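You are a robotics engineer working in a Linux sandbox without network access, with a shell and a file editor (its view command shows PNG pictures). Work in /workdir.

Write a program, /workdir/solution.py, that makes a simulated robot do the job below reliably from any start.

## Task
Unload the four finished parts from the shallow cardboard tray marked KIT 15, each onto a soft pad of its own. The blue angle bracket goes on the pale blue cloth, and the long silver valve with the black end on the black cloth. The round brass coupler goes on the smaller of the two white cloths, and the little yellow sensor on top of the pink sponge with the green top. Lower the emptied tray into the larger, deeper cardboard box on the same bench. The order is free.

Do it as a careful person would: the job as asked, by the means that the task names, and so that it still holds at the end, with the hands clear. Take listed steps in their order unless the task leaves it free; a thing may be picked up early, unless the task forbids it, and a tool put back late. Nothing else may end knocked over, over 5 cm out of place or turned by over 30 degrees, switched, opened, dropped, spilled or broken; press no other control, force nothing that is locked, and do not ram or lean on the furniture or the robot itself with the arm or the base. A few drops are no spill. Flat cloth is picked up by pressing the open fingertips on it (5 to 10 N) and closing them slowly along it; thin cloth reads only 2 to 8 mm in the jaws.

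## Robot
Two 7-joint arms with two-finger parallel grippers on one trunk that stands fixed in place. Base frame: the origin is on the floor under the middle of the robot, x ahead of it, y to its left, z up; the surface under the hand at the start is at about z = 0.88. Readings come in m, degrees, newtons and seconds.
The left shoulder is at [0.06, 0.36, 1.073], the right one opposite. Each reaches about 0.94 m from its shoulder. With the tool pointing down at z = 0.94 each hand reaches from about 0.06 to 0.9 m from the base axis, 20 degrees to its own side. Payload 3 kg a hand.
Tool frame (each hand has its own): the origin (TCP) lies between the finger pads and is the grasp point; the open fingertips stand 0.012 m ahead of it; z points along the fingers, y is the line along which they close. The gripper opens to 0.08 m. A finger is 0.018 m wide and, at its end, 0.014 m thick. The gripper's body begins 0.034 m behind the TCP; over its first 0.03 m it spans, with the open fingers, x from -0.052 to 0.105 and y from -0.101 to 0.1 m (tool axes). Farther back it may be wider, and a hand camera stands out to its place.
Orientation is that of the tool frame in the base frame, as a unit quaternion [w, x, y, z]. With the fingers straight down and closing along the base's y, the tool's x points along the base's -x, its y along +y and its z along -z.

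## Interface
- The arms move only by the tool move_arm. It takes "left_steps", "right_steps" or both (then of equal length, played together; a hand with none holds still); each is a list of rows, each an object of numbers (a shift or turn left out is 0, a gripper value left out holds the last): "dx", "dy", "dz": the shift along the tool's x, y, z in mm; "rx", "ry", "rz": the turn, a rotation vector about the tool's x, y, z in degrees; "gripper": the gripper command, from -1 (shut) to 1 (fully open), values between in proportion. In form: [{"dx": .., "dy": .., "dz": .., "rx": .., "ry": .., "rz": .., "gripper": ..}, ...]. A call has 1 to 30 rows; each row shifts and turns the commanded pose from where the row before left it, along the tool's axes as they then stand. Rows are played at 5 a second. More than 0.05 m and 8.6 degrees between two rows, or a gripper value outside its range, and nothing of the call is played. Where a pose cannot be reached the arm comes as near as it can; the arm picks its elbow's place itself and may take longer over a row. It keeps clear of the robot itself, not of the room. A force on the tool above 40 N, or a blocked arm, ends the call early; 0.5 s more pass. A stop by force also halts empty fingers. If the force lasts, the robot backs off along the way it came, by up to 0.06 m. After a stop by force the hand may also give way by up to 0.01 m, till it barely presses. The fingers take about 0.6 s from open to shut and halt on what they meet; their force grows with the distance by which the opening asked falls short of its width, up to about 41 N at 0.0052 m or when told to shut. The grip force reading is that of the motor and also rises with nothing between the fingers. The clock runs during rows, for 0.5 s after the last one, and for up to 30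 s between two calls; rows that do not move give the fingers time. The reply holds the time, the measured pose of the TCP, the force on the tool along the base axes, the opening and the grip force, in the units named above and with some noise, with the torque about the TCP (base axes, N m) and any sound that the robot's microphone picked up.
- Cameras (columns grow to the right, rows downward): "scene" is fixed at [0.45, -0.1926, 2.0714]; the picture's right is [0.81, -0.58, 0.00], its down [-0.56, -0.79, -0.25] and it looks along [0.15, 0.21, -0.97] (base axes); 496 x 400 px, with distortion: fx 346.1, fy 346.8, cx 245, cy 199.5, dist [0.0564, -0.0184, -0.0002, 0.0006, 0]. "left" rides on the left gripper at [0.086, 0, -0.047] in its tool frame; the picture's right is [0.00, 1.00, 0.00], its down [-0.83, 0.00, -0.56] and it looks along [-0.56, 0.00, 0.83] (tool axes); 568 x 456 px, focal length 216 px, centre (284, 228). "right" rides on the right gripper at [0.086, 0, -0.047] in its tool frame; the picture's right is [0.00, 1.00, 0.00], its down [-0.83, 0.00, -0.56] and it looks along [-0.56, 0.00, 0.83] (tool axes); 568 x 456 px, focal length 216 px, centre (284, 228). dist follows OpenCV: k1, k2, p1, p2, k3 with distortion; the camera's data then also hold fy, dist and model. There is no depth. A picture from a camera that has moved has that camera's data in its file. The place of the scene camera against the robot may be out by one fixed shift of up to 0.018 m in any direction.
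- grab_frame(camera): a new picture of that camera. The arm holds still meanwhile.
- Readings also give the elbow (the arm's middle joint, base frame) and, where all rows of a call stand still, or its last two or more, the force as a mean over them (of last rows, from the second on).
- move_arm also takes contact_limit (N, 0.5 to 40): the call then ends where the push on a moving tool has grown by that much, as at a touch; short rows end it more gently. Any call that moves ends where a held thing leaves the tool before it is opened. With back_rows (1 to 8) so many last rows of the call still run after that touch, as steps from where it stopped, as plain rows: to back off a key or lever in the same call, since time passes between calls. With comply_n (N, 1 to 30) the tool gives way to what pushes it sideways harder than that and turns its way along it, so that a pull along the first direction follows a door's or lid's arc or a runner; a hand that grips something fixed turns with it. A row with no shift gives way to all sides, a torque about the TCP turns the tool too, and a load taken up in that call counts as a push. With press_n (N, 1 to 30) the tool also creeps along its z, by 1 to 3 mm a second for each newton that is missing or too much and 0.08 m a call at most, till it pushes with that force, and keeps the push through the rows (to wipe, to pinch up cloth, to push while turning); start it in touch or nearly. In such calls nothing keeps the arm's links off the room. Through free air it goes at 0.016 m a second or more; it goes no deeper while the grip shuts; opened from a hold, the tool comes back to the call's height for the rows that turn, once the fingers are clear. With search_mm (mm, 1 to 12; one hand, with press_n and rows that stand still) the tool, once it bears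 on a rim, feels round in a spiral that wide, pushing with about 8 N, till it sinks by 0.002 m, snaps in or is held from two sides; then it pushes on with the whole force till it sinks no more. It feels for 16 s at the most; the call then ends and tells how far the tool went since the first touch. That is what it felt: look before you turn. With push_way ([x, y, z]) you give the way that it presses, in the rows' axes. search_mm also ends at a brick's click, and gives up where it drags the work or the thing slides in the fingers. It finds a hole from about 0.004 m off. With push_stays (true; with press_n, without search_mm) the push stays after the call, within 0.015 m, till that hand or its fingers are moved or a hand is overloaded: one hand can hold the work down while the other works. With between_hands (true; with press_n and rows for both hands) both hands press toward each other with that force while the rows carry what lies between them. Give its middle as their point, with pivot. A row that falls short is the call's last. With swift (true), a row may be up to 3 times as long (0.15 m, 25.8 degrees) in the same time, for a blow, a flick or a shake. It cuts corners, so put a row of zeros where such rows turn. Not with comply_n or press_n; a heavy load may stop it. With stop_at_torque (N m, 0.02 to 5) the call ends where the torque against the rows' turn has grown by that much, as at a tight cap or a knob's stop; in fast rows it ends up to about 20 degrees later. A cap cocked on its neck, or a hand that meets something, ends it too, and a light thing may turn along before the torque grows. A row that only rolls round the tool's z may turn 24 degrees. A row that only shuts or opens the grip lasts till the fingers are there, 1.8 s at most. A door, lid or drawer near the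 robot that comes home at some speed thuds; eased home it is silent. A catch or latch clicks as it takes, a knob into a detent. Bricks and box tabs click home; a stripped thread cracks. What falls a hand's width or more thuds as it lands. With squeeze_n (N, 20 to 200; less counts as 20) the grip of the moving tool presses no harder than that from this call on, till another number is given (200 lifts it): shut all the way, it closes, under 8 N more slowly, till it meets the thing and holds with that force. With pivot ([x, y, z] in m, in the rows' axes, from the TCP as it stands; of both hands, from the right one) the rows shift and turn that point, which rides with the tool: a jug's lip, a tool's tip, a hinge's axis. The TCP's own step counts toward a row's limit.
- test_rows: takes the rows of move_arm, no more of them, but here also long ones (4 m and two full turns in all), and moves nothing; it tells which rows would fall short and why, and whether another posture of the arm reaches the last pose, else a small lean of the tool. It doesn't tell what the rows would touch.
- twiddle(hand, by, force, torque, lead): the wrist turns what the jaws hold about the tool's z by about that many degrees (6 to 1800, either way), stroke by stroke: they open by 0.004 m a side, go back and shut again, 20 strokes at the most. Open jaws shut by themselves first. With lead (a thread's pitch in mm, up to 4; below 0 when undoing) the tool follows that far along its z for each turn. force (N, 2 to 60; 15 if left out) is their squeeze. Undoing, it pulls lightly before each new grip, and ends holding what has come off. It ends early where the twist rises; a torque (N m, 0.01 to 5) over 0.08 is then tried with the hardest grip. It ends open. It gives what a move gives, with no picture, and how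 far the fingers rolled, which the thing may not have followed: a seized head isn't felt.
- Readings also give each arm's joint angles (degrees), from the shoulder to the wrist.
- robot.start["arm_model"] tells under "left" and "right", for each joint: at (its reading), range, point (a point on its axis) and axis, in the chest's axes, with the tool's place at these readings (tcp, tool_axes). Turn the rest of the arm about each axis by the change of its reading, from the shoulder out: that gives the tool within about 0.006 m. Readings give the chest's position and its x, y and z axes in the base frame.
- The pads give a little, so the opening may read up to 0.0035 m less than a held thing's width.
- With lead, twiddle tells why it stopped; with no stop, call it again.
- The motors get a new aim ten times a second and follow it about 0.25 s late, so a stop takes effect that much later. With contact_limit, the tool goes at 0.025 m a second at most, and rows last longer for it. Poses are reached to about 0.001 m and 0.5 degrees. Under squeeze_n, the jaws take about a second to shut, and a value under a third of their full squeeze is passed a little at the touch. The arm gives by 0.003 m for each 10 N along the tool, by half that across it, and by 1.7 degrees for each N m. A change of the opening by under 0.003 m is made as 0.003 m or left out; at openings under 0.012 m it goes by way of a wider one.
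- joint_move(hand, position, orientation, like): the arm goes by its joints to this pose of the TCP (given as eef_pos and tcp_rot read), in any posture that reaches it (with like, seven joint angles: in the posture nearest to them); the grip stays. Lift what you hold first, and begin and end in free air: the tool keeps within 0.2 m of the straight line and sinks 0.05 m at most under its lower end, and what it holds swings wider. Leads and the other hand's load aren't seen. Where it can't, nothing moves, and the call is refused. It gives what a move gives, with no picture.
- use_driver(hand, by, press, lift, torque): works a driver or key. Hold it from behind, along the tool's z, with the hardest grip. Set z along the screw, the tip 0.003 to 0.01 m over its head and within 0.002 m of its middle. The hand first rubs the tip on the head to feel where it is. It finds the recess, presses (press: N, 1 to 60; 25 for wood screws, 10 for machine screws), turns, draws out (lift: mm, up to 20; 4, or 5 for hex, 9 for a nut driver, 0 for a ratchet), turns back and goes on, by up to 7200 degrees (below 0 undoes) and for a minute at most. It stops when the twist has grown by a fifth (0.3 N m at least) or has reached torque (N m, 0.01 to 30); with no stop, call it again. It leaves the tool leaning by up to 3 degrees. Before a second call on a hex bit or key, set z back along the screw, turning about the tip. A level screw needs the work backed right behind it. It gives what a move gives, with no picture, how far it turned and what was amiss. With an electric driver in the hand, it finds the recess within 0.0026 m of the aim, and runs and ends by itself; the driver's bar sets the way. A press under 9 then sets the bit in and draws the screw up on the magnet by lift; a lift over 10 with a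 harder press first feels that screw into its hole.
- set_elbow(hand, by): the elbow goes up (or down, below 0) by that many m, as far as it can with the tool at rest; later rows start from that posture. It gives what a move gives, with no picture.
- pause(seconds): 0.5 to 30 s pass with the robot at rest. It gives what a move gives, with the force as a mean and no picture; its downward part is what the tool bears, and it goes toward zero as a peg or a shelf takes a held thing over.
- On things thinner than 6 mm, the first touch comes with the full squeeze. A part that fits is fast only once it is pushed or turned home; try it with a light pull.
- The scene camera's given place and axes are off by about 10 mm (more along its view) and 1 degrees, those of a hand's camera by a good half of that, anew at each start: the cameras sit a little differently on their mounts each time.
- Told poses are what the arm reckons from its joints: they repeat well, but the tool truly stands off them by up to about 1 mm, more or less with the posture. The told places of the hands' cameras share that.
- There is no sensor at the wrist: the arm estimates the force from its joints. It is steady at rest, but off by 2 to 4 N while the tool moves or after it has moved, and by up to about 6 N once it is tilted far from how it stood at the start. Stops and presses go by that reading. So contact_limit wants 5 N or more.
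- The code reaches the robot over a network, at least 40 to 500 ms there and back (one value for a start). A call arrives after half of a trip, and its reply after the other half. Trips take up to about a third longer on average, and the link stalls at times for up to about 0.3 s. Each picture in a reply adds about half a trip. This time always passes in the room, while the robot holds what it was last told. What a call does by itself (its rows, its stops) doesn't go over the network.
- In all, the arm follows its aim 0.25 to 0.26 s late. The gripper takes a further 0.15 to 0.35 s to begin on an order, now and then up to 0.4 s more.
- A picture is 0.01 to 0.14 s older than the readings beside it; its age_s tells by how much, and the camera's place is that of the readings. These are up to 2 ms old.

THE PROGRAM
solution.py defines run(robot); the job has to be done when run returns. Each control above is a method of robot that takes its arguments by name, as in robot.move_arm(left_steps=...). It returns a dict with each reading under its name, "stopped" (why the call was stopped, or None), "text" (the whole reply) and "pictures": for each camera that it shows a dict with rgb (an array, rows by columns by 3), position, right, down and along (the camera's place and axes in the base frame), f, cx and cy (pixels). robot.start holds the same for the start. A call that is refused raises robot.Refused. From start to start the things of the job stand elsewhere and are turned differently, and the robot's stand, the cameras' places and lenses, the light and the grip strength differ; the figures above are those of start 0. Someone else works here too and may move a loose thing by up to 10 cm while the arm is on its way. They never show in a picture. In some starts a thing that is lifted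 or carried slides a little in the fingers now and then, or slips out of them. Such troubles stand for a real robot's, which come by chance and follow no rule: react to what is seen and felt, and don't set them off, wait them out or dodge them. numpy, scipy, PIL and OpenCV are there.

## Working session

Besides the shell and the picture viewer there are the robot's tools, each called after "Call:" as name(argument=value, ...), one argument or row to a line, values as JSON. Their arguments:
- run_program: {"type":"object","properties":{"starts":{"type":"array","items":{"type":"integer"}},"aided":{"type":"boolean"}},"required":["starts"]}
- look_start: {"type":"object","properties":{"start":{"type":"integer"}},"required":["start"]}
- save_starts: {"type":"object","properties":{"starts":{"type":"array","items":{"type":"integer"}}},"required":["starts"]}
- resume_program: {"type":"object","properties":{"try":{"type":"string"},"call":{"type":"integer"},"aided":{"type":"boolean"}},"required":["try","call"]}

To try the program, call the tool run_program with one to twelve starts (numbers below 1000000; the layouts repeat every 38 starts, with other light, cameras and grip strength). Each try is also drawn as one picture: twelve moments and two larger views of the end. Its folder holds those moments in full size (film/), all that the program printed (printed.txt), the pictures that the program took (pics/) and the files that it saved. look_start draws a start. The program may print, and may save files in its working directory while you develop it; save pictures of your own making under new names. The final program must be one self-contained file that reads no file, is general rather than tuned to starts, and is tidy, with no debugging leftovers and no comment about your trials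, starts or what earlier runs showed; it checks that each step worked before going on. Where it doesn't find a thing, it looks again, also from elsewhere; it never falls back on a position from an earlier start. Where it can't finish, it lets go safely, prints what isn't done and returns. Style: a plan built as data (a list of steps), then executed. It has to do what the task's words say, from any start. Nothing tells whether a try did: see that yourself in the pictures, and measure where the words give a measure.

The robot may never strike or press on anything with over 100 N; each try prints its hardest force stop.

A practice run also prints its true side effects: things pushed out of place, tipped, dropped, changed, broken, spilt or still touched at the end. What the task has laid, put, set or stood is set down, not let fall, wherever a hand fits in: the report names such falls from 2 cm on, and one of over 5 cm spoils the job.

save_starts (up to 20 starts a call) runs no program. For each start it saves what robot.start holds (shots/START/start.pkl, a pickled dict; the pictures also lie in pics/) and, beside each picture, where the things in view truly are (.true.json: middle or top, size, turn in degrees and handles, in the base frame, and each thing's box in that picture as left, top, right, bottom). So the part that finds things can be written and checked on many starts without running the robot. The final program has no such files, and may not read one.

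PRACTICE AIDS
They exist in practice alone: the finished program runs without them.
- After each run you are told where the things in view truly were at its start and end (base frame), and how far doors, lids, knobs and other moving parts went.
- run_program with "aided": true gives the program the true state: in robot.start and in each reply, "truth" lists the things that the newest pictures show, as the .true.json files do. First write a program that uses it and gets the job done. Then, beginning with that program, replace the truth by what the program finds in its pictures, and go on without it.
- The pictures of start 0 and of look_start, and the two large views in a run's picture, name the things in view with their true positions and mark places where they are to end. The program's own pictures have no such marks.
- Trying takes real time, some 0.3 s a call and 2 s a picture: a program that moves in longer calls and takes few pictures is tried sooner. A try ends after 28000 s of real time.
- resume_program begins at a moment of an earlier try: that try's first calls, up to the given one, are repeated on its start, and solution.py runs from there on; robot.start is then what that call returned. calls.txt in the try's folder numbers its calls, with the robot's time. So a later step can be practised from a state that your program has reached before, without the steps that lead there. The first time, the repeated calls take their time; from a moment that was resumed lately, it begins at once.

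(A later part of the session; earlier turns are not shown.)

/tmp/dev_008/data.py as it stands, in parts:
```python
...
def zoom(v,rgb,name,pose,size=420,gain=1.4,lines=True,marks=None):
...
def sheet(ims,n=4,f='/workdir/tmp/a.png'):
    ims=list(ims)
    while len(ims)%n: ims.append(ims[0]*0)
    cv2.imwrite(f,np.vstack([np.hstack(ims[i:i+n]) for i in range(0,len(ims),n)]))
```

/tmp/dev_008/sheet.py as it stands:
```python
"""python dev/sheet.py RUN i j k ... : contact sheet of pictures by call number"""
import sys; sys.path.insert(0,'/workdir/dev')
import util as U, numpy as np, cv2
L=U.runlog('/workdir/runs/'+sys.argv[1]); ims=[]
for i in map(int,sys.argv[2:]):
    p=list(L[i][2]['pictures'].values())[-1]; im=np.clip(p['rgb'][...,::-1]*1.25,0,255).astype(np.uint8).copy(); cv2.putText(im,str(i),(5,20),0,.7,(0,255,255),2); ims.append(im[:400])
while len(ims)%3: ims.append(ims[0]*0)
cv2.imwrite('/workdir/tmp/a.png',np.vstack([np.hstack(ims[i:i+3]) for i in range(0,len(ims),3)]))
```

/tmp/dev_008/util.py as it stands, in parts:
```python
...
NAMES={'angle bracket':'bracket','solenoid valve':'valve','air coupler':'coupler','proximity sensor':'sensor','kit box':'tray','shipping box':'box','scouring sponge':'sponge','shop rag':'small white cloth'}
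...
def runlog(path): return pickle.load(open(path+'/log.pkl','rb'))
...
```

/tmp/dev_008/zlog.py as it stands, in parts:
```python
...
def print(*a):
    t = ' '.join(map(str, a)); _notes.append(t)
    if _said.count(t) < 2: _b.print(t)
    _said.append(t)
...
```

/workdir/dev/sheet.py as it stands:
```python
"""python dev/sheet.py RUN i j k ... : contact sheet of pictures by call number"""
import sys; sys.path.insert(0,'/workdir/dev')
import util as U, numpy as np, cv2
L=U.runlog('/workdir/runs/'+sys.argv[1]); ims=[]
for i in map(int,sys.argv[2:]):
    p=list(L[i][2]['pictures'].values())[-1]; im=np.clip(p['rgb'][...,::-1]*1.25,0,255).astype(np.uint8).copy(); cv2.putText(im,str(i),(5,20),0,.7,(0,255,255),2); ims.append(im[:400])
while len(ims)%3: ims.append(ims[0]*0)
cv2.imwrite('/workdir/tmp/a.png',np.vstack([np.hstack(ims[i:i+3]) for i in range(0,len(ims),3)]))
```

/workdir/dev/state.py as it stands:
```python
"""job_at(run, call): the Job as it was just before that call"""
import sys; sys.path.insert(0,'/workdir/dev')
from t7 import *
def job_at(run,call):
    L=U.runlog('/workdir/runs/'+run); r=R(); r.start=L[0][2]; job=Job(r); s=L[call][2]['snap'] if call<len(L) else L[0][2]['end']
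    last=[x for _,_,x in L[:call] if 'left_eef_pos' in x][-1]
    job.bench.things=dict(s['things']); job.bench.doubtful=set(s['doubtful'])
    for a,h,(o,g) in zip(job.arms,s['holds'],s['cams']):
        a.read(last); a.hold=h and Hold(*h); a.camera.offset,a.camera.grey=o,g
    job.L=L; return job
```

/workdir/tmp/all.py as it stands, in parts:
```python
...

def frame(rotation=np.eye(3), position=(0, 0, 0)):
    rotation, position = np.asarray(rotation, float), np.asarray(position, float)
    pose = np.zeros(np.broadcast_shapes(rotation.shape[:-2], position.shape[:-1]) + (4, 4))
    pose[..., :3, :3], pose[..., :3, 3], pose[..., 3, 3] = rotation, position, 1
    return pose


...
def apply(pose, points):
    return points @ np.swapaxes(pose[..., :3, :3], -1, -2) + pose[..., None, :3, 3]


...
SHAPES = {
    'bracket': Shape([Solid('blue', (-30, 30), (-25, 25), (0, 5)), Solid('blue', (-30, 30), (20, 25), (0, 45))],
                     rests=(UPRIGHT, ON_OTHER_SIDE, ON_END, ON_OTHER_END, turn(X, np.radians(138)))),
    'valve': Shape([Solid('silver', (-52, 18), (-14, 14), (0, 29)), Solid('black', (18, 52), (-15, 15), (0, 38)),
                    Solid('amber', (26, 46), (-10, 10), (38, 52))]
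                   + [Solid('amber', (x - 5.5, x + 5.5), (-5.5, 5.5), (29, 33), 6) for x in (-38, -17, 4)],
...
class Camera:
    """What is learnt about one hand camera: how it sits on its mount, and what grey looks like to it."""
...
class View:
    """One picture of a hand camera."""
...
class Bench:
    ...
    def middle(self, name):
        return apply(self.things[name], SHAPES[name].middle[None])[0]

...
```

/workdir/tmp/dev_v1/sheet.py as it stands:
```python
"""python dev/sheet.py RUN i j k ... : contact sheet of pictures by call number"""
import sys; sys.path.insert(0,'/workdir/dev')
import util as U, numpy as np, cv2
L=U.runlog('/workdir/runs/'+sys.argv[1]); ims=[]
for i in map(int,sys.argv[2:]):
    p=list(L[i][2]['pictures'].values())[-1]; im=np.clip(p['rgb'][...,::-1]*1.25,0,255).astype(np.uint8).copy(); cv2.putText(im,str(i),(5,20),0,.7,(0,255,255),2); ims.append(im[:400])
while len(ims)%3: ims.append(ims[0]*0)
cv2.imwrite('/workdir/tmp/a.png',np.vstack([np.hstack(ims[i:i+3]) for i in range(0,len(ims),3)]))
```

Call:
run_program(
  starts=[15,16,17,18],
  aided=true,
)

```text
start 15: the program ran to its end; ended at 429 s after 234 calls; force stops 0; side effects: none; picture: runs/018_start15/film.png
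truly, at the start (base frame, m): angle bracket middle [0.713, -0.1, 0.906], turned 90.0 degrees; test square middle [0.45, -0.11, 0.88], its own corners [[0.343, 0.003, 0.88], [0.337, -0.217, 0.88], [0.557, -0.223, 0.88], [0.563, -0.003, 0.88]], 100% lying open; solenoid valve middle [0.791, 0.015, 0.904], turned 90.0 degrees; test square middle [0.45, 0.16, 0.88], its own corners [[0.35, 0.28, 0.88], [0.33, 0.06, 0.88], [0.55, 0.04, 0.88], [0.57, 0.26, 0.88]], 100% lying open; air coupler middle [0.716, 0.01, 0.903], turned 90.0 degrees; shop rag middle [0.407, -0.368, 0.881], its own corners [[0.492, -0.444, 0.881], [0.483, -0.287, 0.881], [0.326, -0.293, 0.881], [0.335, -0.451, 0.881]], 100% lying open; proximity sensor middle [0.788, -0.095, 0.895], turned 90.0 degrees; scouring sponge middle [0.81, -0.289, 0.896]; kit box middle [0.75, -0.041, 0.902], turned 90.0 degrees; shipping box middle [0.792, 0.296, 0.925], turned -172.0 degrees; ink mixer speed dial middle [0.546, -0.465, 0.936], turned to -0.0 degrees (shut 0.0, open 60.0); mixer hood middle [0.66, -0.55, 1.083], turned to -0.0 degrees (shut 0.0, open 80.0); test square middle [0.45, 0.43, 0.88], its own corners [[0.335, 0.535, 0.88], [0.345, 0.315, 0.88], [0.565, 0.325, 0.88], [0.555, 0.545, 0.88]], 100% lying open; mixer turntable middle [0.69, -0.55, 0.992], turned to 0.0 degrees (shut 0.0, open 360.0)
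truly, at the end (base frame, m): angle bracket middle [0.447, -0.111, 0.884], turned 102.0 degrees; test square middle [0.45, -0.11, 0.88], its own corners [[0.343, 0.003, 0.88], [0.337, -0.217, 0.88], [0.557, -0.223, 0.88], [0.563, -0.003, 0.88]], 100% lying open; solenoid valve middle [0.451, 0.159, 0.9], turned 145.0 degrees; test square middle [0.45, 0.16, 0.88], its own corners [[0.35, 0.28, 0.88], [0.33, 0.06, 0.88], [0.55, 0.04, 0.88], [0.57, 0.26, 0.88]], 100% lying open; air coupler middle [0.403, -0.366, 0.9], turned 69.0 degrees; shop rag middle [0.407, -0.368, 0.881], its own corners [[0.492, -0.444, 0.881], [0.483, -0.287, 0.881], [0.326, -0.293, 0.881], [0.335, -0.451, 0.881]], 100% lying open; proximity sensor middle [0.976, -0.293, 0.891], turned 134.0 degrees; scouring sponge middle [0.81, -0.289, 0.896]; kit box middle [0.789, 0.305, 0.906], turned -172.0 degrees; shipping box middle [0.792, 0.296, 0.925], turned -172.0 degrees; mixer hood middle [0.66, -0.55, 1.083], turned to -0.0 degrees (shut 0.0, open 80.0); ink mixer speed dial middle [0.546, -0.465, 0.936], turned to -0.0 degrees (shut 0.0, open 60.0); test square middle [0.45, 0.43, 0.88], its own corners [[0.335, 0.535, 0.88], [0.345, 0.315, 0.88], [0.565, 0.325, 0.88], [0.555, 0.545, 0.88]], 100% lying open; ink mixer mix button middle [0.552, -0.635, 0.944], slid to -0.0 (shut 0.0, open 0.004); mixer turntable middle [0.69, -0.55, 0.992], turned to 0.0 degrees (shut 0.0, open 360.0); ink batch tub middle [0.452, -0.801, 0.936], turned -95.0 degrees
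truly, parts that move: ink mixer speed dial turns from 0 (shut) to 60 (open) degrees: -0 at the start, -0 to -0 on the way, -0 at the end; mixer hood turns from 0 (shut) to 80 (open) degrees: -0 at the start, -0 to -0 on the way, -0 at the end; mixer turntable turns from 0 (shut) to 360 (open) degrees: 0 at the start, 0 to 0 on the way, 0 at the end; ink mixer mix button slides from 0 (shut) to 4 (open) mm: -0 at the start, -0 to -0 on the way, -0 at the end
the bracket lies differently now
<dropped bracket on wall>
<dropped valve on wall>
<dropped coupler on wall>
<dropped sensor on sponge edge>
there is no way to carry the sensor to the sponge
there is no way to carry the sensor to the sponge
<dropped tray on box>
done: bracket to the blue cloth
done: valve to the black cloth
done: coupler to the small white cloth
NOT done: sensor to the sponge
done: tray to the box
cpu 95.8

start 16: the program ran to its end; ended at 1834 s after 622 calls; force stops 0; side effects: sensor tipped; kit box was dropped, not set down; kit box was let fall 7 cm into its place; picture: runs/018_start16/film.png
truly, at the start (base frame, m): angle bracket middle [0.587, 0.055, 0.906], turned -90.0 degrees; test square middle [0.85, 0.16, 0.88], its own corners [[0.957, 0.047, 0.88], [0.963, 0.267, 0.88], [0.743, 0.273, 0.88], [0.737, 0.053, 0.88]], 100% lying open; solenoid valve middle [0.509, -0.06, 0.904], turned -90.0 degrees; test square middle [0.85, -0.11, 0.88], its own corners [[0.95, -0.23, 0.88], [0.97, -0.01, 0.88], [0.75, 0.01, 0.88], [0.73, -0.21, 0.88]], 100% lying open; air coupler middle [0.584, -0.055, 0.903], turned -90.0 degrees; shop rag middle [0.893, 0.418, 0.881], its own corners [[0.808, 0.494, 0.881], [0.817, 0.337, 0.881], [0.974, 0.343, 0.881], [0.965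, 0.501, 0.881]], 100% lying open; proximity sensor middle [0.512, 0.05, 0.895], turned -90.0 degrees; scouring sponge middle [0.347, 0.197, 0.896]; kit box middle [0.55, -0.004, 0.902], turned -90.0 degrees; shipping box middle [0.511, -0.343, 0.925], turned 173.0 degrees; mixer hood middle [0.64, 0.6, 1.083], turned to -0.0 degrees (shut 0.0, open 80.0)
truly, at the end (base frame, m): angle bracket middle [0.85, 0.161, 0.905], turned 44.0 degrees; test square middle [0.85, 0.16, 0.88], its own corners [[0.957, 0.047, 0.88], [0.963, 0.267, 0.88], [0.743, 0.273, 0.88], [0.737, 0.053, 0.88]], 100% lying open; solenoid valve middle [0.843, -0.127, 0.895], turned -19.0 degrees; test square middle [0.85, -0.109, 0.88], its own corners [[0.949, -0.23, 0.88], [0.969, -0.011, 0.88], [0.75, 0.009, 0.88], [0.73, -0.203, 0.88]], 100% lying open; air coupler middle [0.758, -0.163, 0.907], turned -68.0 degrees; shop rag middle [0.893, 0.418, 0.881], its own corners [[0.808, 0.494, 0.881], [0.817, 0.337, 0.881], [0.974, 0.343, 0.881], [0.965, 0.501, 0.881]], 100% lying open; proximity sensor middle [0.35, 0.193, 0.939], turned -137.0 degrees; scouring sponge middle [0.347, 0.197, 0.896]; kit box middle [0.666, -0.184, 0.955], turned -17.0 degrees; shipping box middle [0.511, -0.343, 0.925], turned 173.0 degrees; mixer hood middle [0.64, 0.6, 1.083], turned to -0.0 degrees (shut 0.0, open 80.0); mixer turntable middle [0.61, 0.6, 0.992], turned to 0.0 degrees (shut 0.0, open 360.0)
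truly, parts that move: mixer hood turns from 0 (shut) to 80 (open) degrees: -0 at the start, -0 to -0 on the way, -0 at the end; ink mixer speed dial turns from 0 (shut) to 60 (open) degrees: -0 at the start, -0 to -0 on the way, -0 at the end; mixer turntable turns from 0 (shut) to 360 (open) degrees: 0 at the start, 0 to 0 on the way, 0 at the end
<dropped bracket on wall>
the bracket slipped out of the fingers
the bracket slipped out of the fingers
the grip on the bracket failed
<dropped valve on wall>
the coupler is no longer where it was
the coupler was not found
the coupler was not found
the coupler is no longer where it was
there is no way to carry the coupler to the small white cloth
the sensor lies differently now
the sensor slipped out of the fingers
<dropped sensor on wall>
the sensor slipped out of the fingers
the grip on the sensor failed
<dropped tray on box>
done: bracket to the blue cloth
done: valve to the black cloth
NOT done: coupler to the small white cloth
done: sensor to the sponge
NOT done: tray to the box
cpu 847.6

start 17: the program ran to its end; ended at 2739 s after 1043 calls; force stops 0; side effects: coupler was dropped, not set down; picture: runs/018_start17/film.png
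truly, at the start (base frame, m): angle bracket middle [0.537, 0.061, 0.906], turned -90.0 degrees; test square middle [0.8, 0.16, 0.88], its own corners [[0.907, 0.047, 0.88], [0.913, 0.267, 0.88], [0.693, 0.273, 0.88], [0.687, 0.053, 0.88]], 100% lying open; solenoid valve middle [0.459, -0.054, 0.904], turned -90.0 degrees; test square middle [0.8, -0.11, 0.88], its own corners [[0.9, -0.23, 0.88], [0.92, -0.01, 0.88], [0.7, 0.01, 0.88], [0.68, -0.21, 0.88]], 100% lying open; air coupler middle [0.534, -0.049, 0.903], turned -90.0 degrees; shop rag middle [0.843, 0.418, 0.881], its own corners [[0.758, 0.494, 0.881], [0.767, 0.337, 0.881], [0.924, 0.343, 0.881], [0.915, 0.501, 0.881]], 100% lying open; proximity sensor middle [0.462, 0.056, 0.895], turned -90.0 degrees; scouring sponge middle [0.295, 0.203, 0.896]; kit box middle [0.5, 0.002, 0.902], turned -90.0 degrees; shipping box middle [0.523, -0.395, 0.925], turned 80.0 degrees; ink tub middle [0.355, -0.132, 1.636], turned 115.0 degrees; ink tub middle [0.355, -0.26, 1.636], turned 107.0 degrees; ink tub middle [0.355, 0.007, 1.636], turned 91.0 degrees
truly, at the end (base frame, m): angle bracket middle [0.805, 0.161, 0.91], turned -165.0 degrees; test square middle [0.8, 0.16, 0.88], its own corners [[0.907, 0.047, 0.88], [0.913, 0.267, 0.88], [0.693, 0.273, 0.88], [0.687, 0.054, 0.88]], 100% lying open; solenoid valve middle [0.778, -0.119, 0.899], turned -28.0 degrees; test square middle [0.779, -0.118, 0.88], its own corners [[0.881, -0.229, 0.88], [0.884, -0.01, 0.88], [0.668, -0.023, 0.88], [0.69, -0.222, 0.88]], 94% lying open; air coupler middle [0.587, -0.094, 0.892], turned 0.0 degrees; shop rag middle [0.843, 0.418, 0.881], its own corners [[0.758, 0.494, 0.881], [0.767, 0.337, 0.881], [0.924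, 0.343, 0.881], [0.915, 0.501, 0.881]], 100% lying open; proximity sensor middle [0.297, 0.201, 0.923], turned -100.0 degrees; scouring sponge middle [0.295, 0.203, 0.896]; kit box middle [0.77, -0.039, 0.903], turned -28.0 degrees; shipping box middle [0.523, -0.395, 0.925], turned 80.0 degrees; mixer hood middle [0.59, 0.6, 1.083], turned to -0.0 degrees (shut 0.0, open 80.0); mixer turntable middle [0.56, 0.6, 0.992], turned to 0.0 degrees (shut 0.0, open 360.0); ink mixer speed dial middle [0.704, 0.515, 0.936], turned to -0.0 degrees (shut 0.0, open 60.0)
truly, parts that move: ink mixer speed dial turns from 0 (shut) to 60 (open) degrees: -0 at the start, -0 to -0 on the way, -0 at the end; mixer hood turns from 0 (shut) to 80 (open) degrees: -0 at the start, -0 to -0 on the way, -0 at the end; mixer turntable turns from 0 (shut) to 360 (open) degrees: 0 at the start, 0 to 0 on the way, 0 at the end; ink mixer mix button slides from 0 (shut) to 4 (open) mm: -0 at the start, -0 to -0 on the way, -0 at the end
<dropped bracket on wall>
the valve lies differently now
<dropped valve on wall>
the grip on the valve failed
the valve cannot be set down as it is held
the valve cannot be set down as it is held
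the coupler is no longer where it was
the coupler was not found
the coupler was not found
the sensor was not found
the sensor was not found
the tray was not found
the tray was not found
<dropped coupler on wall>
there is no way to carry the coupler to the small white cloth
there is no way to carry the coupler to the small white cloth
<dropped sensor on wall>
the grip on the sensor failed
the grip on the sensor failed
the black cloth was not found
the black cloth was not found
done: bracket to the blue cloth
NOT done: valve to the black cloth
NOT done: coupler to the small white cloth
done: sensor to the sponge
NOT done: tray to the box
cpu 1004.6

start 18: the program ran to its end; ended at 1059 s after 445 calls; force stops 0; side effects: sensor tipped; picture: runs/018_start18/film.png
truly, at the start (base frame, m): angle bracket middle [0.551, 0.209, 0.906], turned -90.0 degrees; test square middle [0.9, 0.16, 0.88], its own corners [[1.007, 0.046, 0.88], [1.013, 0.266, 0.88], [0.793, 0.273, 0.88], [0.787, 0.053, 0.88]], 100% lying open; solenoid valve middle [0.473, 0.094, 0.904], turned -90.0 degrees; test square middle [0.9, -0.11, 0.88], its own corners [[0.999, -0.23, 0.88], [1.02, -0.011, 0.88], [0.8, 0.009, 0.88], [0.78, -0.21, 0.88]], 100% lying open; air coupler middle [0.548, 0.099, 0.903], turned -90.0 degrees; shop rag middle [0.943, 0.418, 0.881], its own corners [[0.858, 0.494, 0.881], [0.867, 0.337, 0.881], [1.024, 0.343, 0.881], [1.015, 0.5, 0.881]], 100% lying open; proximity sensor middle [0.476, 0.204, 0.895], turned -90.0 degrees; scouring sponge middle [0.386, 0.563, 0.896]; kit box middle [0.514, 0.15, 0.902], turned -90.0 degrees; shipping box middle [0.555, -0.206, 0.925], turned -32.0 degrees; ink tub middle [0.455, 0.136, 1.636],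 turned 100.0 degrees; ink tub middle [0.455, 0.282, 1.636], turned 90.0 degrees; ink tub middle [0.455, 0.007, 1.636], turned 91.0 degrees; ink tub middle [0.455, 0.406, 1.636], turned 100.0 degrees
truly, at the end (base frame, m): angle bracket middle [0.901, 0.159, 0.91], turned -127.0 degrees; test square middle [0.9, 0.16, 0.88], its own corners [[1.007, 0.046, 0.88], [1.013, 0.266, 0.88], [0.794, 0.273, 0.88], [0.787, 0.053, 0.88]], 100% lying open; solenoid valve middle [0.523, 0.116, 0.899], turned -93.0 degrees; test square middle [0.9, -0.11, 0.88], its own corners [[0.999, -0.23, 0.88], [1.02, -0.011, 0.88], [0.8, 0.009, 0.88], [0.78, -0.21, 0.88]], 100% lying open; air coupler middle [0.936, 0.411, 0.893], turned -59.0 degrees; shop rag middle [0.943, 0.418, 0.881], its own corners [[0.858, 0.494, 0.881], [0.867, 0.337, 0.881], [1.024, 0.343, 0.881], [1.015, 0.5, 0.881]], 100% lying open; proximity sensor middle [0.389, 0.207, 0.893], turned -91.0 degrees; scouring sponge middle [0.386, 0.563, 0.896]; kit box middle [0.52, 0.149, 0.902], turned -90.0 degrees; shipping box middle [0.555, -0.206, 0.925], turned -32.0 degrees; mixer hood middle [0.69, 0.6, 1.083], turned to -0.0 degrees (shut 0.0, open 80.0); mixer turntable middle [0.66, 0.6, 0.992], turned to 0.0 degrees (shut 0.0, open 360.0); ink tub middle [0.455, 0.406, 1.636], turned 100.0 degrees
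truly, parts that move: mixer turntable turns from 0 (shut) to 360 (open) degrees: 0 at the start, 0 to 0 on the way, 0 at the end; ink mixer speed dial turns from 0 (shut) to 60 (open) degrees: -0 at the start, -0 to -0 on the way, -0 at the end; mixer hood turns from 0 (shut) to 80 (open) degrees: -0 at the start, -0 to -0 on the way, -0 at the end; ink mixer mix button slides from 0 (shut) to 4 (open) mm: -0 at the start, -0 to -0 on the way, -0 at the end
<dropped bracket on wall>
<dropped valve on wall>
the grip on the valve failed
the grip on the valve failed
<dropped coupler on wall>
<dropped sensor on wall>
there is no way to carry the sensor to the sponge
the valve lies differently now
there is no way to carry the sensor to the sponge
done: bracket to the blue cloth
NOT done: valve to the black cloth
done: coupler to the small white cloth
NOT done: sensor to the sponge
NOT done: tray to the box
cpu 288.7
```

```bash
cd /workdir; python dev/tr.py 018_start17 34 100 | cut -c1-150
```

```text
      -> bracket(0.819,0.170 tilted)e18
34 m l 69 0.803 0.135 0.971 o4.9 _sab/try_landing/lower 
35 m l 71 0.804 0.136 0.935 o4.9 " 
36 m l 74 0.804 0.135 0.919 o4.9 " the force on the tool cha
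37 p r 75 0.441 -0.499 1.210 o80.1 _sab/try_landing/lower/check_hold 
38 m l 76 0.804 0.135 0.919 o19.0 _sab/release/set_fingers 
39 m l 78 0.803 0.136 0.978 o19.0 _sab/release 
40 pic l 
      -> bracket(0.825,0.171 tilted)e22
41 j l 86 0.359 0.500 1.210 o19.0 ease/drag/park 
42 j r 89 0.459 -0.035 0.994 o80.1 ease/drag 
43 m r 91 0.458 -0.036 0.994 o0.0 ease/drag/set_fingers 
44 m r 93 0.459 -0.037 0.958 o0.0 ease/drag 
45 m r 96 0.457 -0.036 0.925 o0.0 " the force on the tool cha
46 m r 97 0.468 -0.019 0.925 o0.0 " 
47 m r 99 0.468 -0.019 0.983 o0.0 " 
48 j r 100 0.487 0.012 1.102 o0.0 ease/find/look_at 
49 m r 102 0.487 0.011 1.101 o80.1 ease/find/look_at/set_fingers 
50 pic r ease/find/look_at
      -> doubt=
51 j r 107 0.466 -0.037 0.970 o80.1 take_hold 
52 m r 108 0.466 -0.037 0.970 o54.1 take_hold/set_fingers 
53 pic r take_hold
      -> valve(0.468,-0.040)e1
      !! the valve lies differently now
54 j r 113 0.468 -0.038 0.962 o54.1 " 
55 m r 114 0.468 -0.038 0.962 o43.9 take_hold/set_fingers 
56 pic r take_hold
57 m r 116 0.468 -0.037 0.953 o43.9 " 
58 m r 119 0.469 -0.038 0.902 o43.9 " 
59 m r 121 0.469 -0.038 0.902 o29.9 take_hold/set_fingers 
60 m r 122 0.469 -0.038 0.961 o29.9  
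61 j r 123 0.417 -0.039 0.961 o29.9 _sab 
62 m r 125 0.417 -0.039 0.961 o60.1 _sab/lose/release/set_fingers 
63 m r 126 0.417 -0.039 1.021 o60.1 _sab/lose/release 
      !! <dropped valve on wall>
64 j r 130 0.422 -0.044 1.101 o60.1 find/look_at 
65 m r 131 0.422 -0.044 1.101 o80.1 find/look_at/set_fingers 
66 pic r find/look_at
67 j r 136 0.391 -0.085 1.101 o80.1 " 
68 pic r "
      -> valve(0.424,-0.043 tilted)e19 doubt=
69 j r 142 0.440 -0.040 0.963 o80.1 take_hold 
70 m r 143 0.440 -0.040 0.963 o61.9 take_hold/set_fingers 
71 pic r take_hold
72 m r 146 0.442 -0.043 0.952 o61.9 " 
73 m r 148 0.441 -0.043 0.938 o61.9 " the force on the tool cha
74 m r 149 0.441 -0.043 0.938 o61.9 take_hold/release/set_fingers 
75 m r 150 0.441 -0.043 0.997 o61.9 take_hold/release 
      !! the grip on the valve failed
76 j r 154 0.500 -0.044 1.102 o61.9 find/look_at 
77 m r 155 0.500 -0.044 1.101 o80.1 find/look_at/set_fingers 
78 pic r find/look_at
79 j r 158 0.475 -0.088 1.101 o80.1 " 
80 pic r "
      -> doubt=
81 j r 165 0.441 -0.040 0.962 o80.1 take_hold 
82 m r 166 0.441 -0.040 0.962 o61.9 take_hold/set_fingers 
83 pic r take_hold
84 m r 170 0.441 -0.040 0.953 o61.9 " 
85 m r 173 0.441 -0.040 0.902 o61.9 " 
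86 m r 178 0.441 -0.040 0.902 o31.7 take_hold/set_fingers 
87 m r 180 0.441 -0.040 0.961 o31.7  
88 j r 183 0.793 -0.114 0.958 o31.7 _sab/try_landing 
89 pic r "
      -> valve(0.779,-0.123 tilted)e25
      !! the valve cannot be set down as it is held
90 m r 187 0.794 -0.113 0.903 o31.7 let_go the force on the tool cha
91 m r 188 0.793 -0.113 0.903 o61.6 let_go/lose/release/set_fingers 
92 m r 190 0.793 -0.113 0.963 o61.6 let_go/lose/release 
93 j r 192 0.748 -0.112 1.101 o61.6 find/look_at 
94 m r 194 0.748 -0.112 1.101 o79.8 find/look_at/set_fingers 
95 pic r find/look_at
96 j r 199 0.759 -0.137 1.101 o79.8 " 
97 pic r "
      -> valve(0.786,-0.122 tilted)e18 doubt=
98 j r 207 0.732 -0.155 1.101 o79.8 take_hold/park 
99 j r 210 0.439 -0.501 1.210 o79.8 " 
100 j l 213 0.535 -0.050 0.968 o19.0 take_hold 
```

```bash
cd /workdir && python dev/sheet.py 018_start17 66 80 83 89 95 101; python - <<'E'
import sys; sys.path.insert(0,'/workdir/dev')
import util as U
L=U.runlog('/workdir/runs/018_start17')
for c in(66,80,89,95): print(c,[(t['name'],t['centre'],t['yaw'],t['tilt']) for t in L[c][2]['truth'] if t['name'] in('kit box','solenoid valve')])
E
```

```text
66 [('solenoid valve', [0.443, -0.043, 0.899], -91.0, 90), ('kit box', [0.5, 0.002, 0.902], -90.0, 0)]
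80 [('solenoid valve', [0.443, -0.043, 0.899], -91.0, 90), ('kit box', [0.5, 0.002, 0.902], -90.0, 0)]
89 [('solenoid valve', [0.801, -0.113, 0.954], -65.0, 90), ('kit box', [0.842, -0.044, 0.957], -65.0, 1)]
95 [('solenoid valve', [0.802, -0.113, 0.899], -65.0, 90), ('kit box', [0.843, -0.044, 0.903], -65.0, 0)]Traceback (most recent call last):
  File "/workdir/dev/sheet.py", line 6, in <module>
    p=list(L[i][2]['pictures'].values())[-1]; im=np.clip(p['rgb'][...,::-1]*1.25,0,255).astype(np.uint8).copy(); cv2.putText(im,str(i),(5,20),0,.7,(0,255,255),2); ims.append(im[:400])
      ~~~~~~~~~~~~~~~~~~~~~~~~~~~~~~~~~~^^^^
IndexError: list index out of range
```

View /workdir/tmp/a.png

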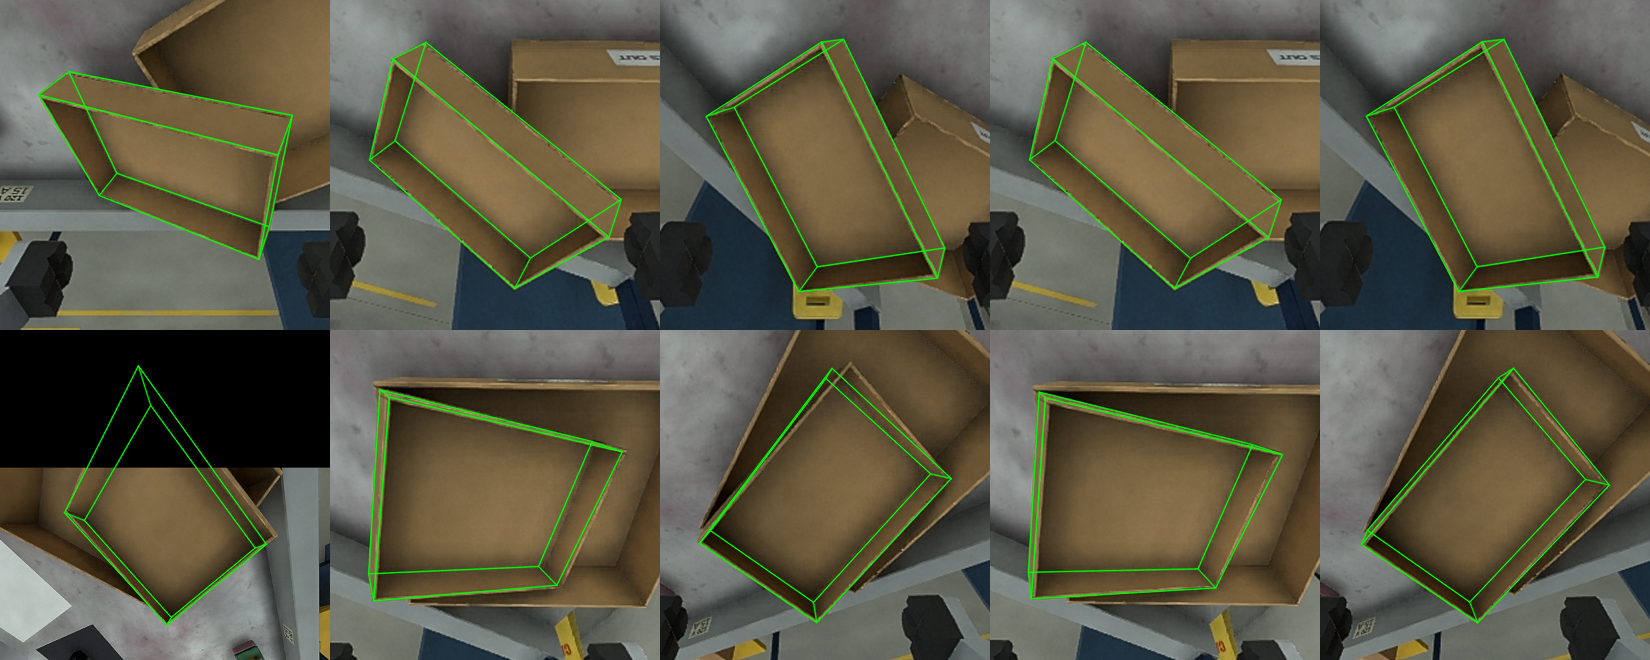

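```bash
cd /workdir && cat > dev/tb.py <<'E'
"""python dev/tb.py RUN thing [from to]: belief against truth at each picture, with troubles"""
import sys; sys.path.insert(0,'/workdir/dev')
import util as U, numpy as np
from t2 import SHAPES, apply
L=U.runlog('/workdir/runs/'+sys.argv[1]); n=sys.argv[2]; a,b=(int(sys.argv[3]),int(sys.argv[4])) if len(sys.argv)>3 else (0,9999); last=None
for i in range(max(a,1),min(b,len(L)-1)):
    r=L[i][2]; s=L[i+1][2]['snap']; notes=[x for x in dict.fromkeys(r['snap']['notes']) if n in x]
    if notes: print(i,'!!',*notes)
    t=[t for t in r.get('truth',[]) if U.NAMES.get(t['name'])==n]
    if L[i][0]=='grab_frame' and t and n in s['things']:
        t=t[0]; p=s['things'][n]; m=apply(p,SHAPES[n].middle[None])[0]
        line='true %s y%.0f t%.0f | bel e%s y%.0f t%.0f %s'%(np.round(t['centre'],3),t['yaw'],t['tilt'],np.int32(np.round(1000*(m-t['centre']))),np.degrees(np.arctan2(p[1,0],p[0,0])),np.degrees(np.arccos(np.clip(p[2,2],-1,1))),'DOUBT'*(n in s['doubtful']))
        if line!=last: print(i,[w for w in r['snap']['where'] if w in('find','take_hold','try_landing','inspect')],line)
        last=line
E
python dev/tb.py 018_start16 bracket 0 120; python dev/tb.py 018_start16 coupler 0 330 | head -50
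```

```text
11 ['take_hold'] true [0.587 0.055 0.906] y-90 t0 | bel e[-1 -1  0] y-88 t0 
19 !! <dropped bracket on wall>
21 ['find'] true [0.671 0.054 0.905] y-88 t90 | bel e[-38   1   1] y-88 t0 DOUBT
23 ['find'] true [0.671 0.054 0.905] y-88 t90 | bel e[-1 -1  0] y-88 t90 
26 ['take_hold'] true [0.671 0.054 0.905] y-88 t90 | bel e[-2 -1  0] y-88 t90 
34 !! the bracket slipped out of the fingers
35 ['find'] true [0.671 0.056 0.905] y-86 t90 | bel e[-2 -3  0] y-88 t90 DOUBT
37 ['find'] true [0.671 0.056 0.905] y-86 t90 | bel e[-1 -1  0] y-85 t90 
40 ['take_hold'] true [0.671 0.056 0.905] y-86 t90 | bel e[-1  0  0] y-85 t90 
48 !! the bracket slipped out of the fingers
49 ['find'] true [0.671 0.056 0.905] y-86 t90 | bel e[-1 -1  0] y-85 t90 DOUBT
51 ['find'] true [0.671 0.056 0.905] y-86 t90 | bel e[-1 -1  0] y-85 t90 
54 ['take_hold'] true [0.671 0.056 0.905] y-86 t90 | bel e[0 0 0] y-86 t90 
60 !! the grip on the bracket failed
61 ['find'] true [0.674 0.042 0.905] y-89 t90 | bel e[-3 14  0] y-86 t90 DOUBT
63 ['find'] true [0.674 0.042 0.905] y-89 t90 | bel e[-1  0  0] y-88 t90 
66 ['take_hold'] true [0.674 0.042 0.905] y-89 t90 | bel e[-2  0  0] y-89 t90 
72 ['try_landing'] true [0.849 0.161 0.965] y43 t87 | bel e[1 0 0] y43 t90 
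79 [] true [0.85  0.161 0.905] y44 t90 | bel e[ 0 -2  0] y44 t90 
11 ['take_hold'] true [ 0.584 -0.055  0.903] y-90 t0 | bel e[0 0 2] y-134 t0 
21 ['find'] true [ 0.583 -0.055  0.903] y-89 t0 | bel e[-1 -1  2] y-132 t0 
49 ['find'] true [ 0.583 -0.055  0.903] y-89 t0 | bel e[0 0 2] y-131 t0 
54 ['take_hold'] true [ 0.583 -0.055  0.903] y-89 t0 | bel e[ 0 -1  2] y-133 t0 
83 ['take_hold'] true [ 0.583 -0.055  0.903] y-89 t0 | bel e[1 2 2] y-132 t0 
93 ['find'] true [ 0.584 -0.054  0.903] y-89 t0 | bel e[2 0 2] y-131 t0 
95 ['find'] true [ 0.584 -0.054  0.903] y-89 t0 | bel e[ 4 -1  2] y-131 t0 
98 ['take_hold'] true [ 0.584 -0.054  0.903] y-89 t0 | bel e[3 1 2] y-130 t0 
104 ['try_landing'] true [0.897 0.005 0.962] y-22 t1 | bel e[-310  -58  -57] y-130 t0 
111 [] true [0.895 0.007 0.903] y-21 t0 | bel e[-308  -60    2] y-130 t0 
116 ['take_hold'] true [0.895 0.007 0.903] y-21 t0 | bel e[-308  -60    2] y-130 t0 DOUBT
117 !! the coupler is no longer where it was
144 !! the coupler was not found
166 !! the coupler was not found
177 ['find'] true [0.895 0.007 0.903] y-21 t0 | bel e[ -84 -294   -9] y155 t90 
180 ['take_hold'] true [0.895 0.007 0.903] y-21 t0 | bel e[ -84 -294   -9] y155 t90 DOUBT
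181 !! the coupler is no longer where it was
193 ['find'] true [0.895 0.007 0.903] y-21 t0 | bel e[-324 -255   -5] y-172 t90 DOUBT
194 !! there is no way to carry the coupler to the small white cloth
216 !! the coupler was not found
230 ['find'] true [0.894 0.007 0.903] y-21 t0 | bel e[-323 -255   -5] y-172 t90 DOUBT
261 ['find'] true [0.893 0.007 0.903] y-21 t0 | bel e[-322 -255   -5] y-172 t90 DOUBT
291 ['find'] true [ 0.758 -0.163  0.907] y-68 t130 | bel e[-187  -85   -9] y-172 t90 DOUBT
319 !! the coupler was not found
```

```bash
cd /workdir && python dev/tr.py 018_start16 24 70 | grep -v "find/look" | cut -c1-110; python dev/tb.py 018_start16 sensor 300 700 | head -40; python dev/tb.py 018_start18 valve 0 200 | head -24
```

```text
      -> bracket(0.647,0.053 tilted)e24 doubt=
24 j l 59 0.667 0.053 0.958 o79.9 take_hold 
25 m l 60 0.667 0.053 0.958 o79.9 take_hold/set_fingers 
26 pic l take_hold
27 m l 61 0.666 0.053 0.948 o79.9 " 
28 m l 64 0.667 0.053 0.897 o79.9 " 
29 m l 66 0.667 0.053 0.898 o59.4 take_hold/set_fingers 
30 m l 67 0.667 0.053 0.923 o8.9  the held thing left the t
31 p r 68 0.521 -0.499 1.210 o79.9 check_hold 
32 m l 69 0.667 0.053 0.923 o79.9 check_hold/lose/release/set_fingers 
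33 m l 71 0.667 0.053 0.983 o79.9 check_hold/lose/release 
      !! the bracket slipped out of the fingers
35 pic l "
36 j l 75 0.691 0.090 1.090 o79.9 " 
37 pic l "
      -> doubt=
38 j l 81 0.668 0.055 0.958 o79.9 take_hold 
39 m l 82 0.668 0.055 0.958 o79.9 take_hold/set_fingers 
40 pic l take_hold
41 m l 83 0.667 0.056 0.948 o79.9 " 
42 m l 86 0.667 0.055 0.898 o79.9 " 
43 m l 87 0.667 0.055 0.898 o59.4 take_hold/set_fingers 
44 m l 88 0.667 0.055 0.924 o11.9  the held thing left the t
45 p r 90 0.521 -0.499 1.210 o79.9 check_hold 
46 m l 91 0.668 0.055 0.924 o79.4 check_hold/lose/release/set_fingers 
47 m l 92 0.667 0.055 0.984 o79.4 check_hold/lose/release 
      !! the bracket slipped out of the fingers
49 pic l "
50 j l 100 0.699 0.105 1.089 o79.4 " 
51 pic l "
      -> doubt=
52 j l 106 0.668 0.054 0.958 o79.4 take_hold 
53 m l 107 0.668 0.055 0.958 o79.4 take_hold/set_fingers 
54 pic l take_hold
55 m l 108 0.669 0.055 0.948 o79.4 " 
56 m l 111 0.668 0.057 0.898 o79.4 " 
57 m l 113 0.668 0.056 0.899 o0.0 take_hold/set_fingers 
58 m l 114 0.668 0.056 0.899 o79.7 take_hold/release/set_fingers 
59 m l 116 0.668 0.056 0.959 o79.9 take_hold/release 
      !! the grip on the bracket failed
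61 pic l "
62 j l 123 0.714 0.056 1.088 o79.9 " 
63 pic l "
      -> bracket(0.651,0.041 tilted)e23 doubt=
64 j l 127 0.671 0.042 0.958 o79.9 take_hold 
65 m l 128 0.671 0.041 0.958 o79.9 take_hold/set_fingers 
66 pic l take_hold
67 m l 129 0.669 0.042 0.949 o79.9 " 
68 m l 132 0.670 0.042 0.897 o79.9 " 
69 m l 133 0.670 0.042 0.897 o59.4 take_hold/set_fingers 
70 m l 135 0.670 0.042 0.957 o59.4  
301 ['find'] true [0.627 0.113 0.907] y-33 t90 | bel e[-1 -3  0] y-38 t90 
315 ['find'] true [0.627 0.113 0.907] y-33 t90 | bel e[1 5 0] y-15 t90 
335 ['find'] true [0.627 0.113 0.907] y-33 t90 | bel e[0 3 0] y-14 t90 
353 ['find'] true [0.627 0.113 0.907] y-33 t90 | bel e[1 4 0] y-13 t90 
405 ['take_hold'] true [0.627 0.113 0.907] y-33 t90 | bel e[1 2 0] y-28 t90 
411 ['try_landing'] true [0.347 0.194 0.999] y42 t90 | bel e[-3  4  0] y74 t90 
418 [] true [0.35  0.193 0.939] y-137 t90 | bel e[0 1 0] y17 t90 
12 ['take_hold'] true [0.473 0.094 0.904] y-90 t0 | bel e[-1 -2  6] y-90 t0 
27 ['take_hold'] true [0.473 0.094 0.904] y-90 t0 | bel e[-3 -2  6] y-91 t0 
44 ['take_hold'] true [0.473 0.094 0.904] y-90 t0 | bel e[1 1 6] y-90 t0 
52 !! <dropped valve on wall>
54 ['find'] true [0.463 0.09  0.899] y-98 t90 | bel e[-21   5  11] y-90 t0 DOUBT
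56 ['find'] true [0.463 0.09  0.899] y-98 t90 | bel e[ 7 -1  0] y-97 t90 
59 ['take_hold'] true [0.463 0.09  0.899] y-98 t90 | bel e[7 1 0] y-97 t90 
64 !! the grip on the valve failed
66 ['find'] true [0.463 0.09  0.899] y-98 t90 | bel e[7 1 0] y-97 t90 DOUBT
68 ['find'] true [0.463 0.09  0.899] y-98 t90 | bel e[ 6 -1  0] y-97 t90 
71 ['take_hold'] true [0.463 0.09  0.899] y-98 t90 | bel e[7 0 0] y-96 t90 
76 !! the grip on the valve failed
78 ['find'] true [0.463 0.09  0.899] y-98 t90 | bel e[7 0 0] y-96 t90 DOUBT
80 ['find'] true [0.463 0.09  0.899] y-98 t90 | bel e[ 7 -1  0] y-96 t90 
83 ['take_hold'] true [0.463 0.09  0.899] y-98 t90 | bel e[ 7 -2  0] y-97 t90 
88 !! the grip on the valve failed
90 ['find'] true [0.463 0.09  0.899] y-98 t90 | bel e[ 7 -2  0] y-97 t90 DOUBT
92 ['find'] true [0.463 0.09  0.899] y-98 t90 | bel e[ 6 -2  0] y-97 t90 
95 ['take_hold'] true [0.463 0.09  0.899] y-98 t90 | bel e[ 7 -2  0] y-97 t90 
100 !! the grip on the valve failed
102 ['find'] true [0.463 0.089 0.899] y-98 t90 | bel e[ 7 -1  0] y-97 t90 DOUBT
104 ['find'] true [0.463 0.089 0.899] y-98 t90 | bel e[ 8 -1  0] y-97 t90 
119 ['find'] true [0.463 0.089 0.899] y-98 t90 | bel e[4 0 0] y-96 t90 
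121 ['find'] true [0.463 0.089 0.899] y-98 t90 | bel e[5 0 0] y-97 t90 
```

```bash
cd /workdir && cat > dev/t19.py <<'E'
import sys; sys.path.insert(0,'/workdir/dev')
from t16 import *
ims=[]
for run in sys.argv[1:]:
    L=U.runlog('/workdir/runs/'+run); C=[]
    for c,(n,k,r) in enumerate(L[:-1]):
        if n=='grab_frame' and c>8 and any(t['name']=='proximity sensor' for t in r['truth']):
            s=L[c+1][2]['snap']
            if 'sensor' in s['things'] and 'sensor' not in s['doubtful']:
                d=np.linalg.norm(s['things']['sensor'][:3,3]-list(r['pictures'].values())[-1]['position']); t=[t for t in r['truth'] if t['name']=='proximity sensor'][0]
                if d<.3: C.append((t['tilt']>20,c,d,t,s['things']['sensor']))
    pick=sorted([x for x in C if x[0]],key=lambda x:x[2])[:4]+sorted([x for x in C if not x[0]],key=lambda x:x[2])[:6:2]
    for _,c,d,t,p in pick[:6]:
        h=L[c][1]['camera']; cam=Camera(); cam.offset,cam.grey=L[c][2]['snap']['cams'][h=='right']; pic=L[c][2]['pictures'][h]
        im=zoom(View(pic,cam,.08),pic['rgb'],'sensor',p,260,1.3,False); cv2.putText(im,'%s %d d%.2f t%d'%(run[-2:],c,d,t['tilt']),(3,14),0,.5,(0,255,255),1); ims.append(im)
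    print(t)
sheet(ims,6)
E
python dev/t19.py 018_start16 018_start18 018_start15 018_start17
```

```text
{'name': 'proximity sensor', 'centre': [0.77, -0.021, 0.895], 'size': [0.054, 0.026, 0.022], 'yaw': -22.0, 'tilt': 0, 'foot_top_z': [0.884, 0.906]}
{'name': 'proximity sensor', 'centre': [0.476, 0.204, 0.895], 'size': [0.054, 0.026, 0.022], 'yaw': -90.0, 'tilt': 0, 'foot_top_z': [0.884, 0.906]}
{'name': 'proximity sensor', 'centre': [0.788, -0.095, 0.895], 'size': [0.054, 0.026, 0.022], 'yaw': 90.0, 'tilt': 0, 'foot_top_z': [0.884, 0.906]}
{'name': 'proximity sensor', 'centre': [0.643, -0.126, 0.891], 'size': [0.054, 0.026, 0.022], 'yaw': -8.0, 'tilt': 0, 'foot_top_z': [0.88, 0.902]}
```

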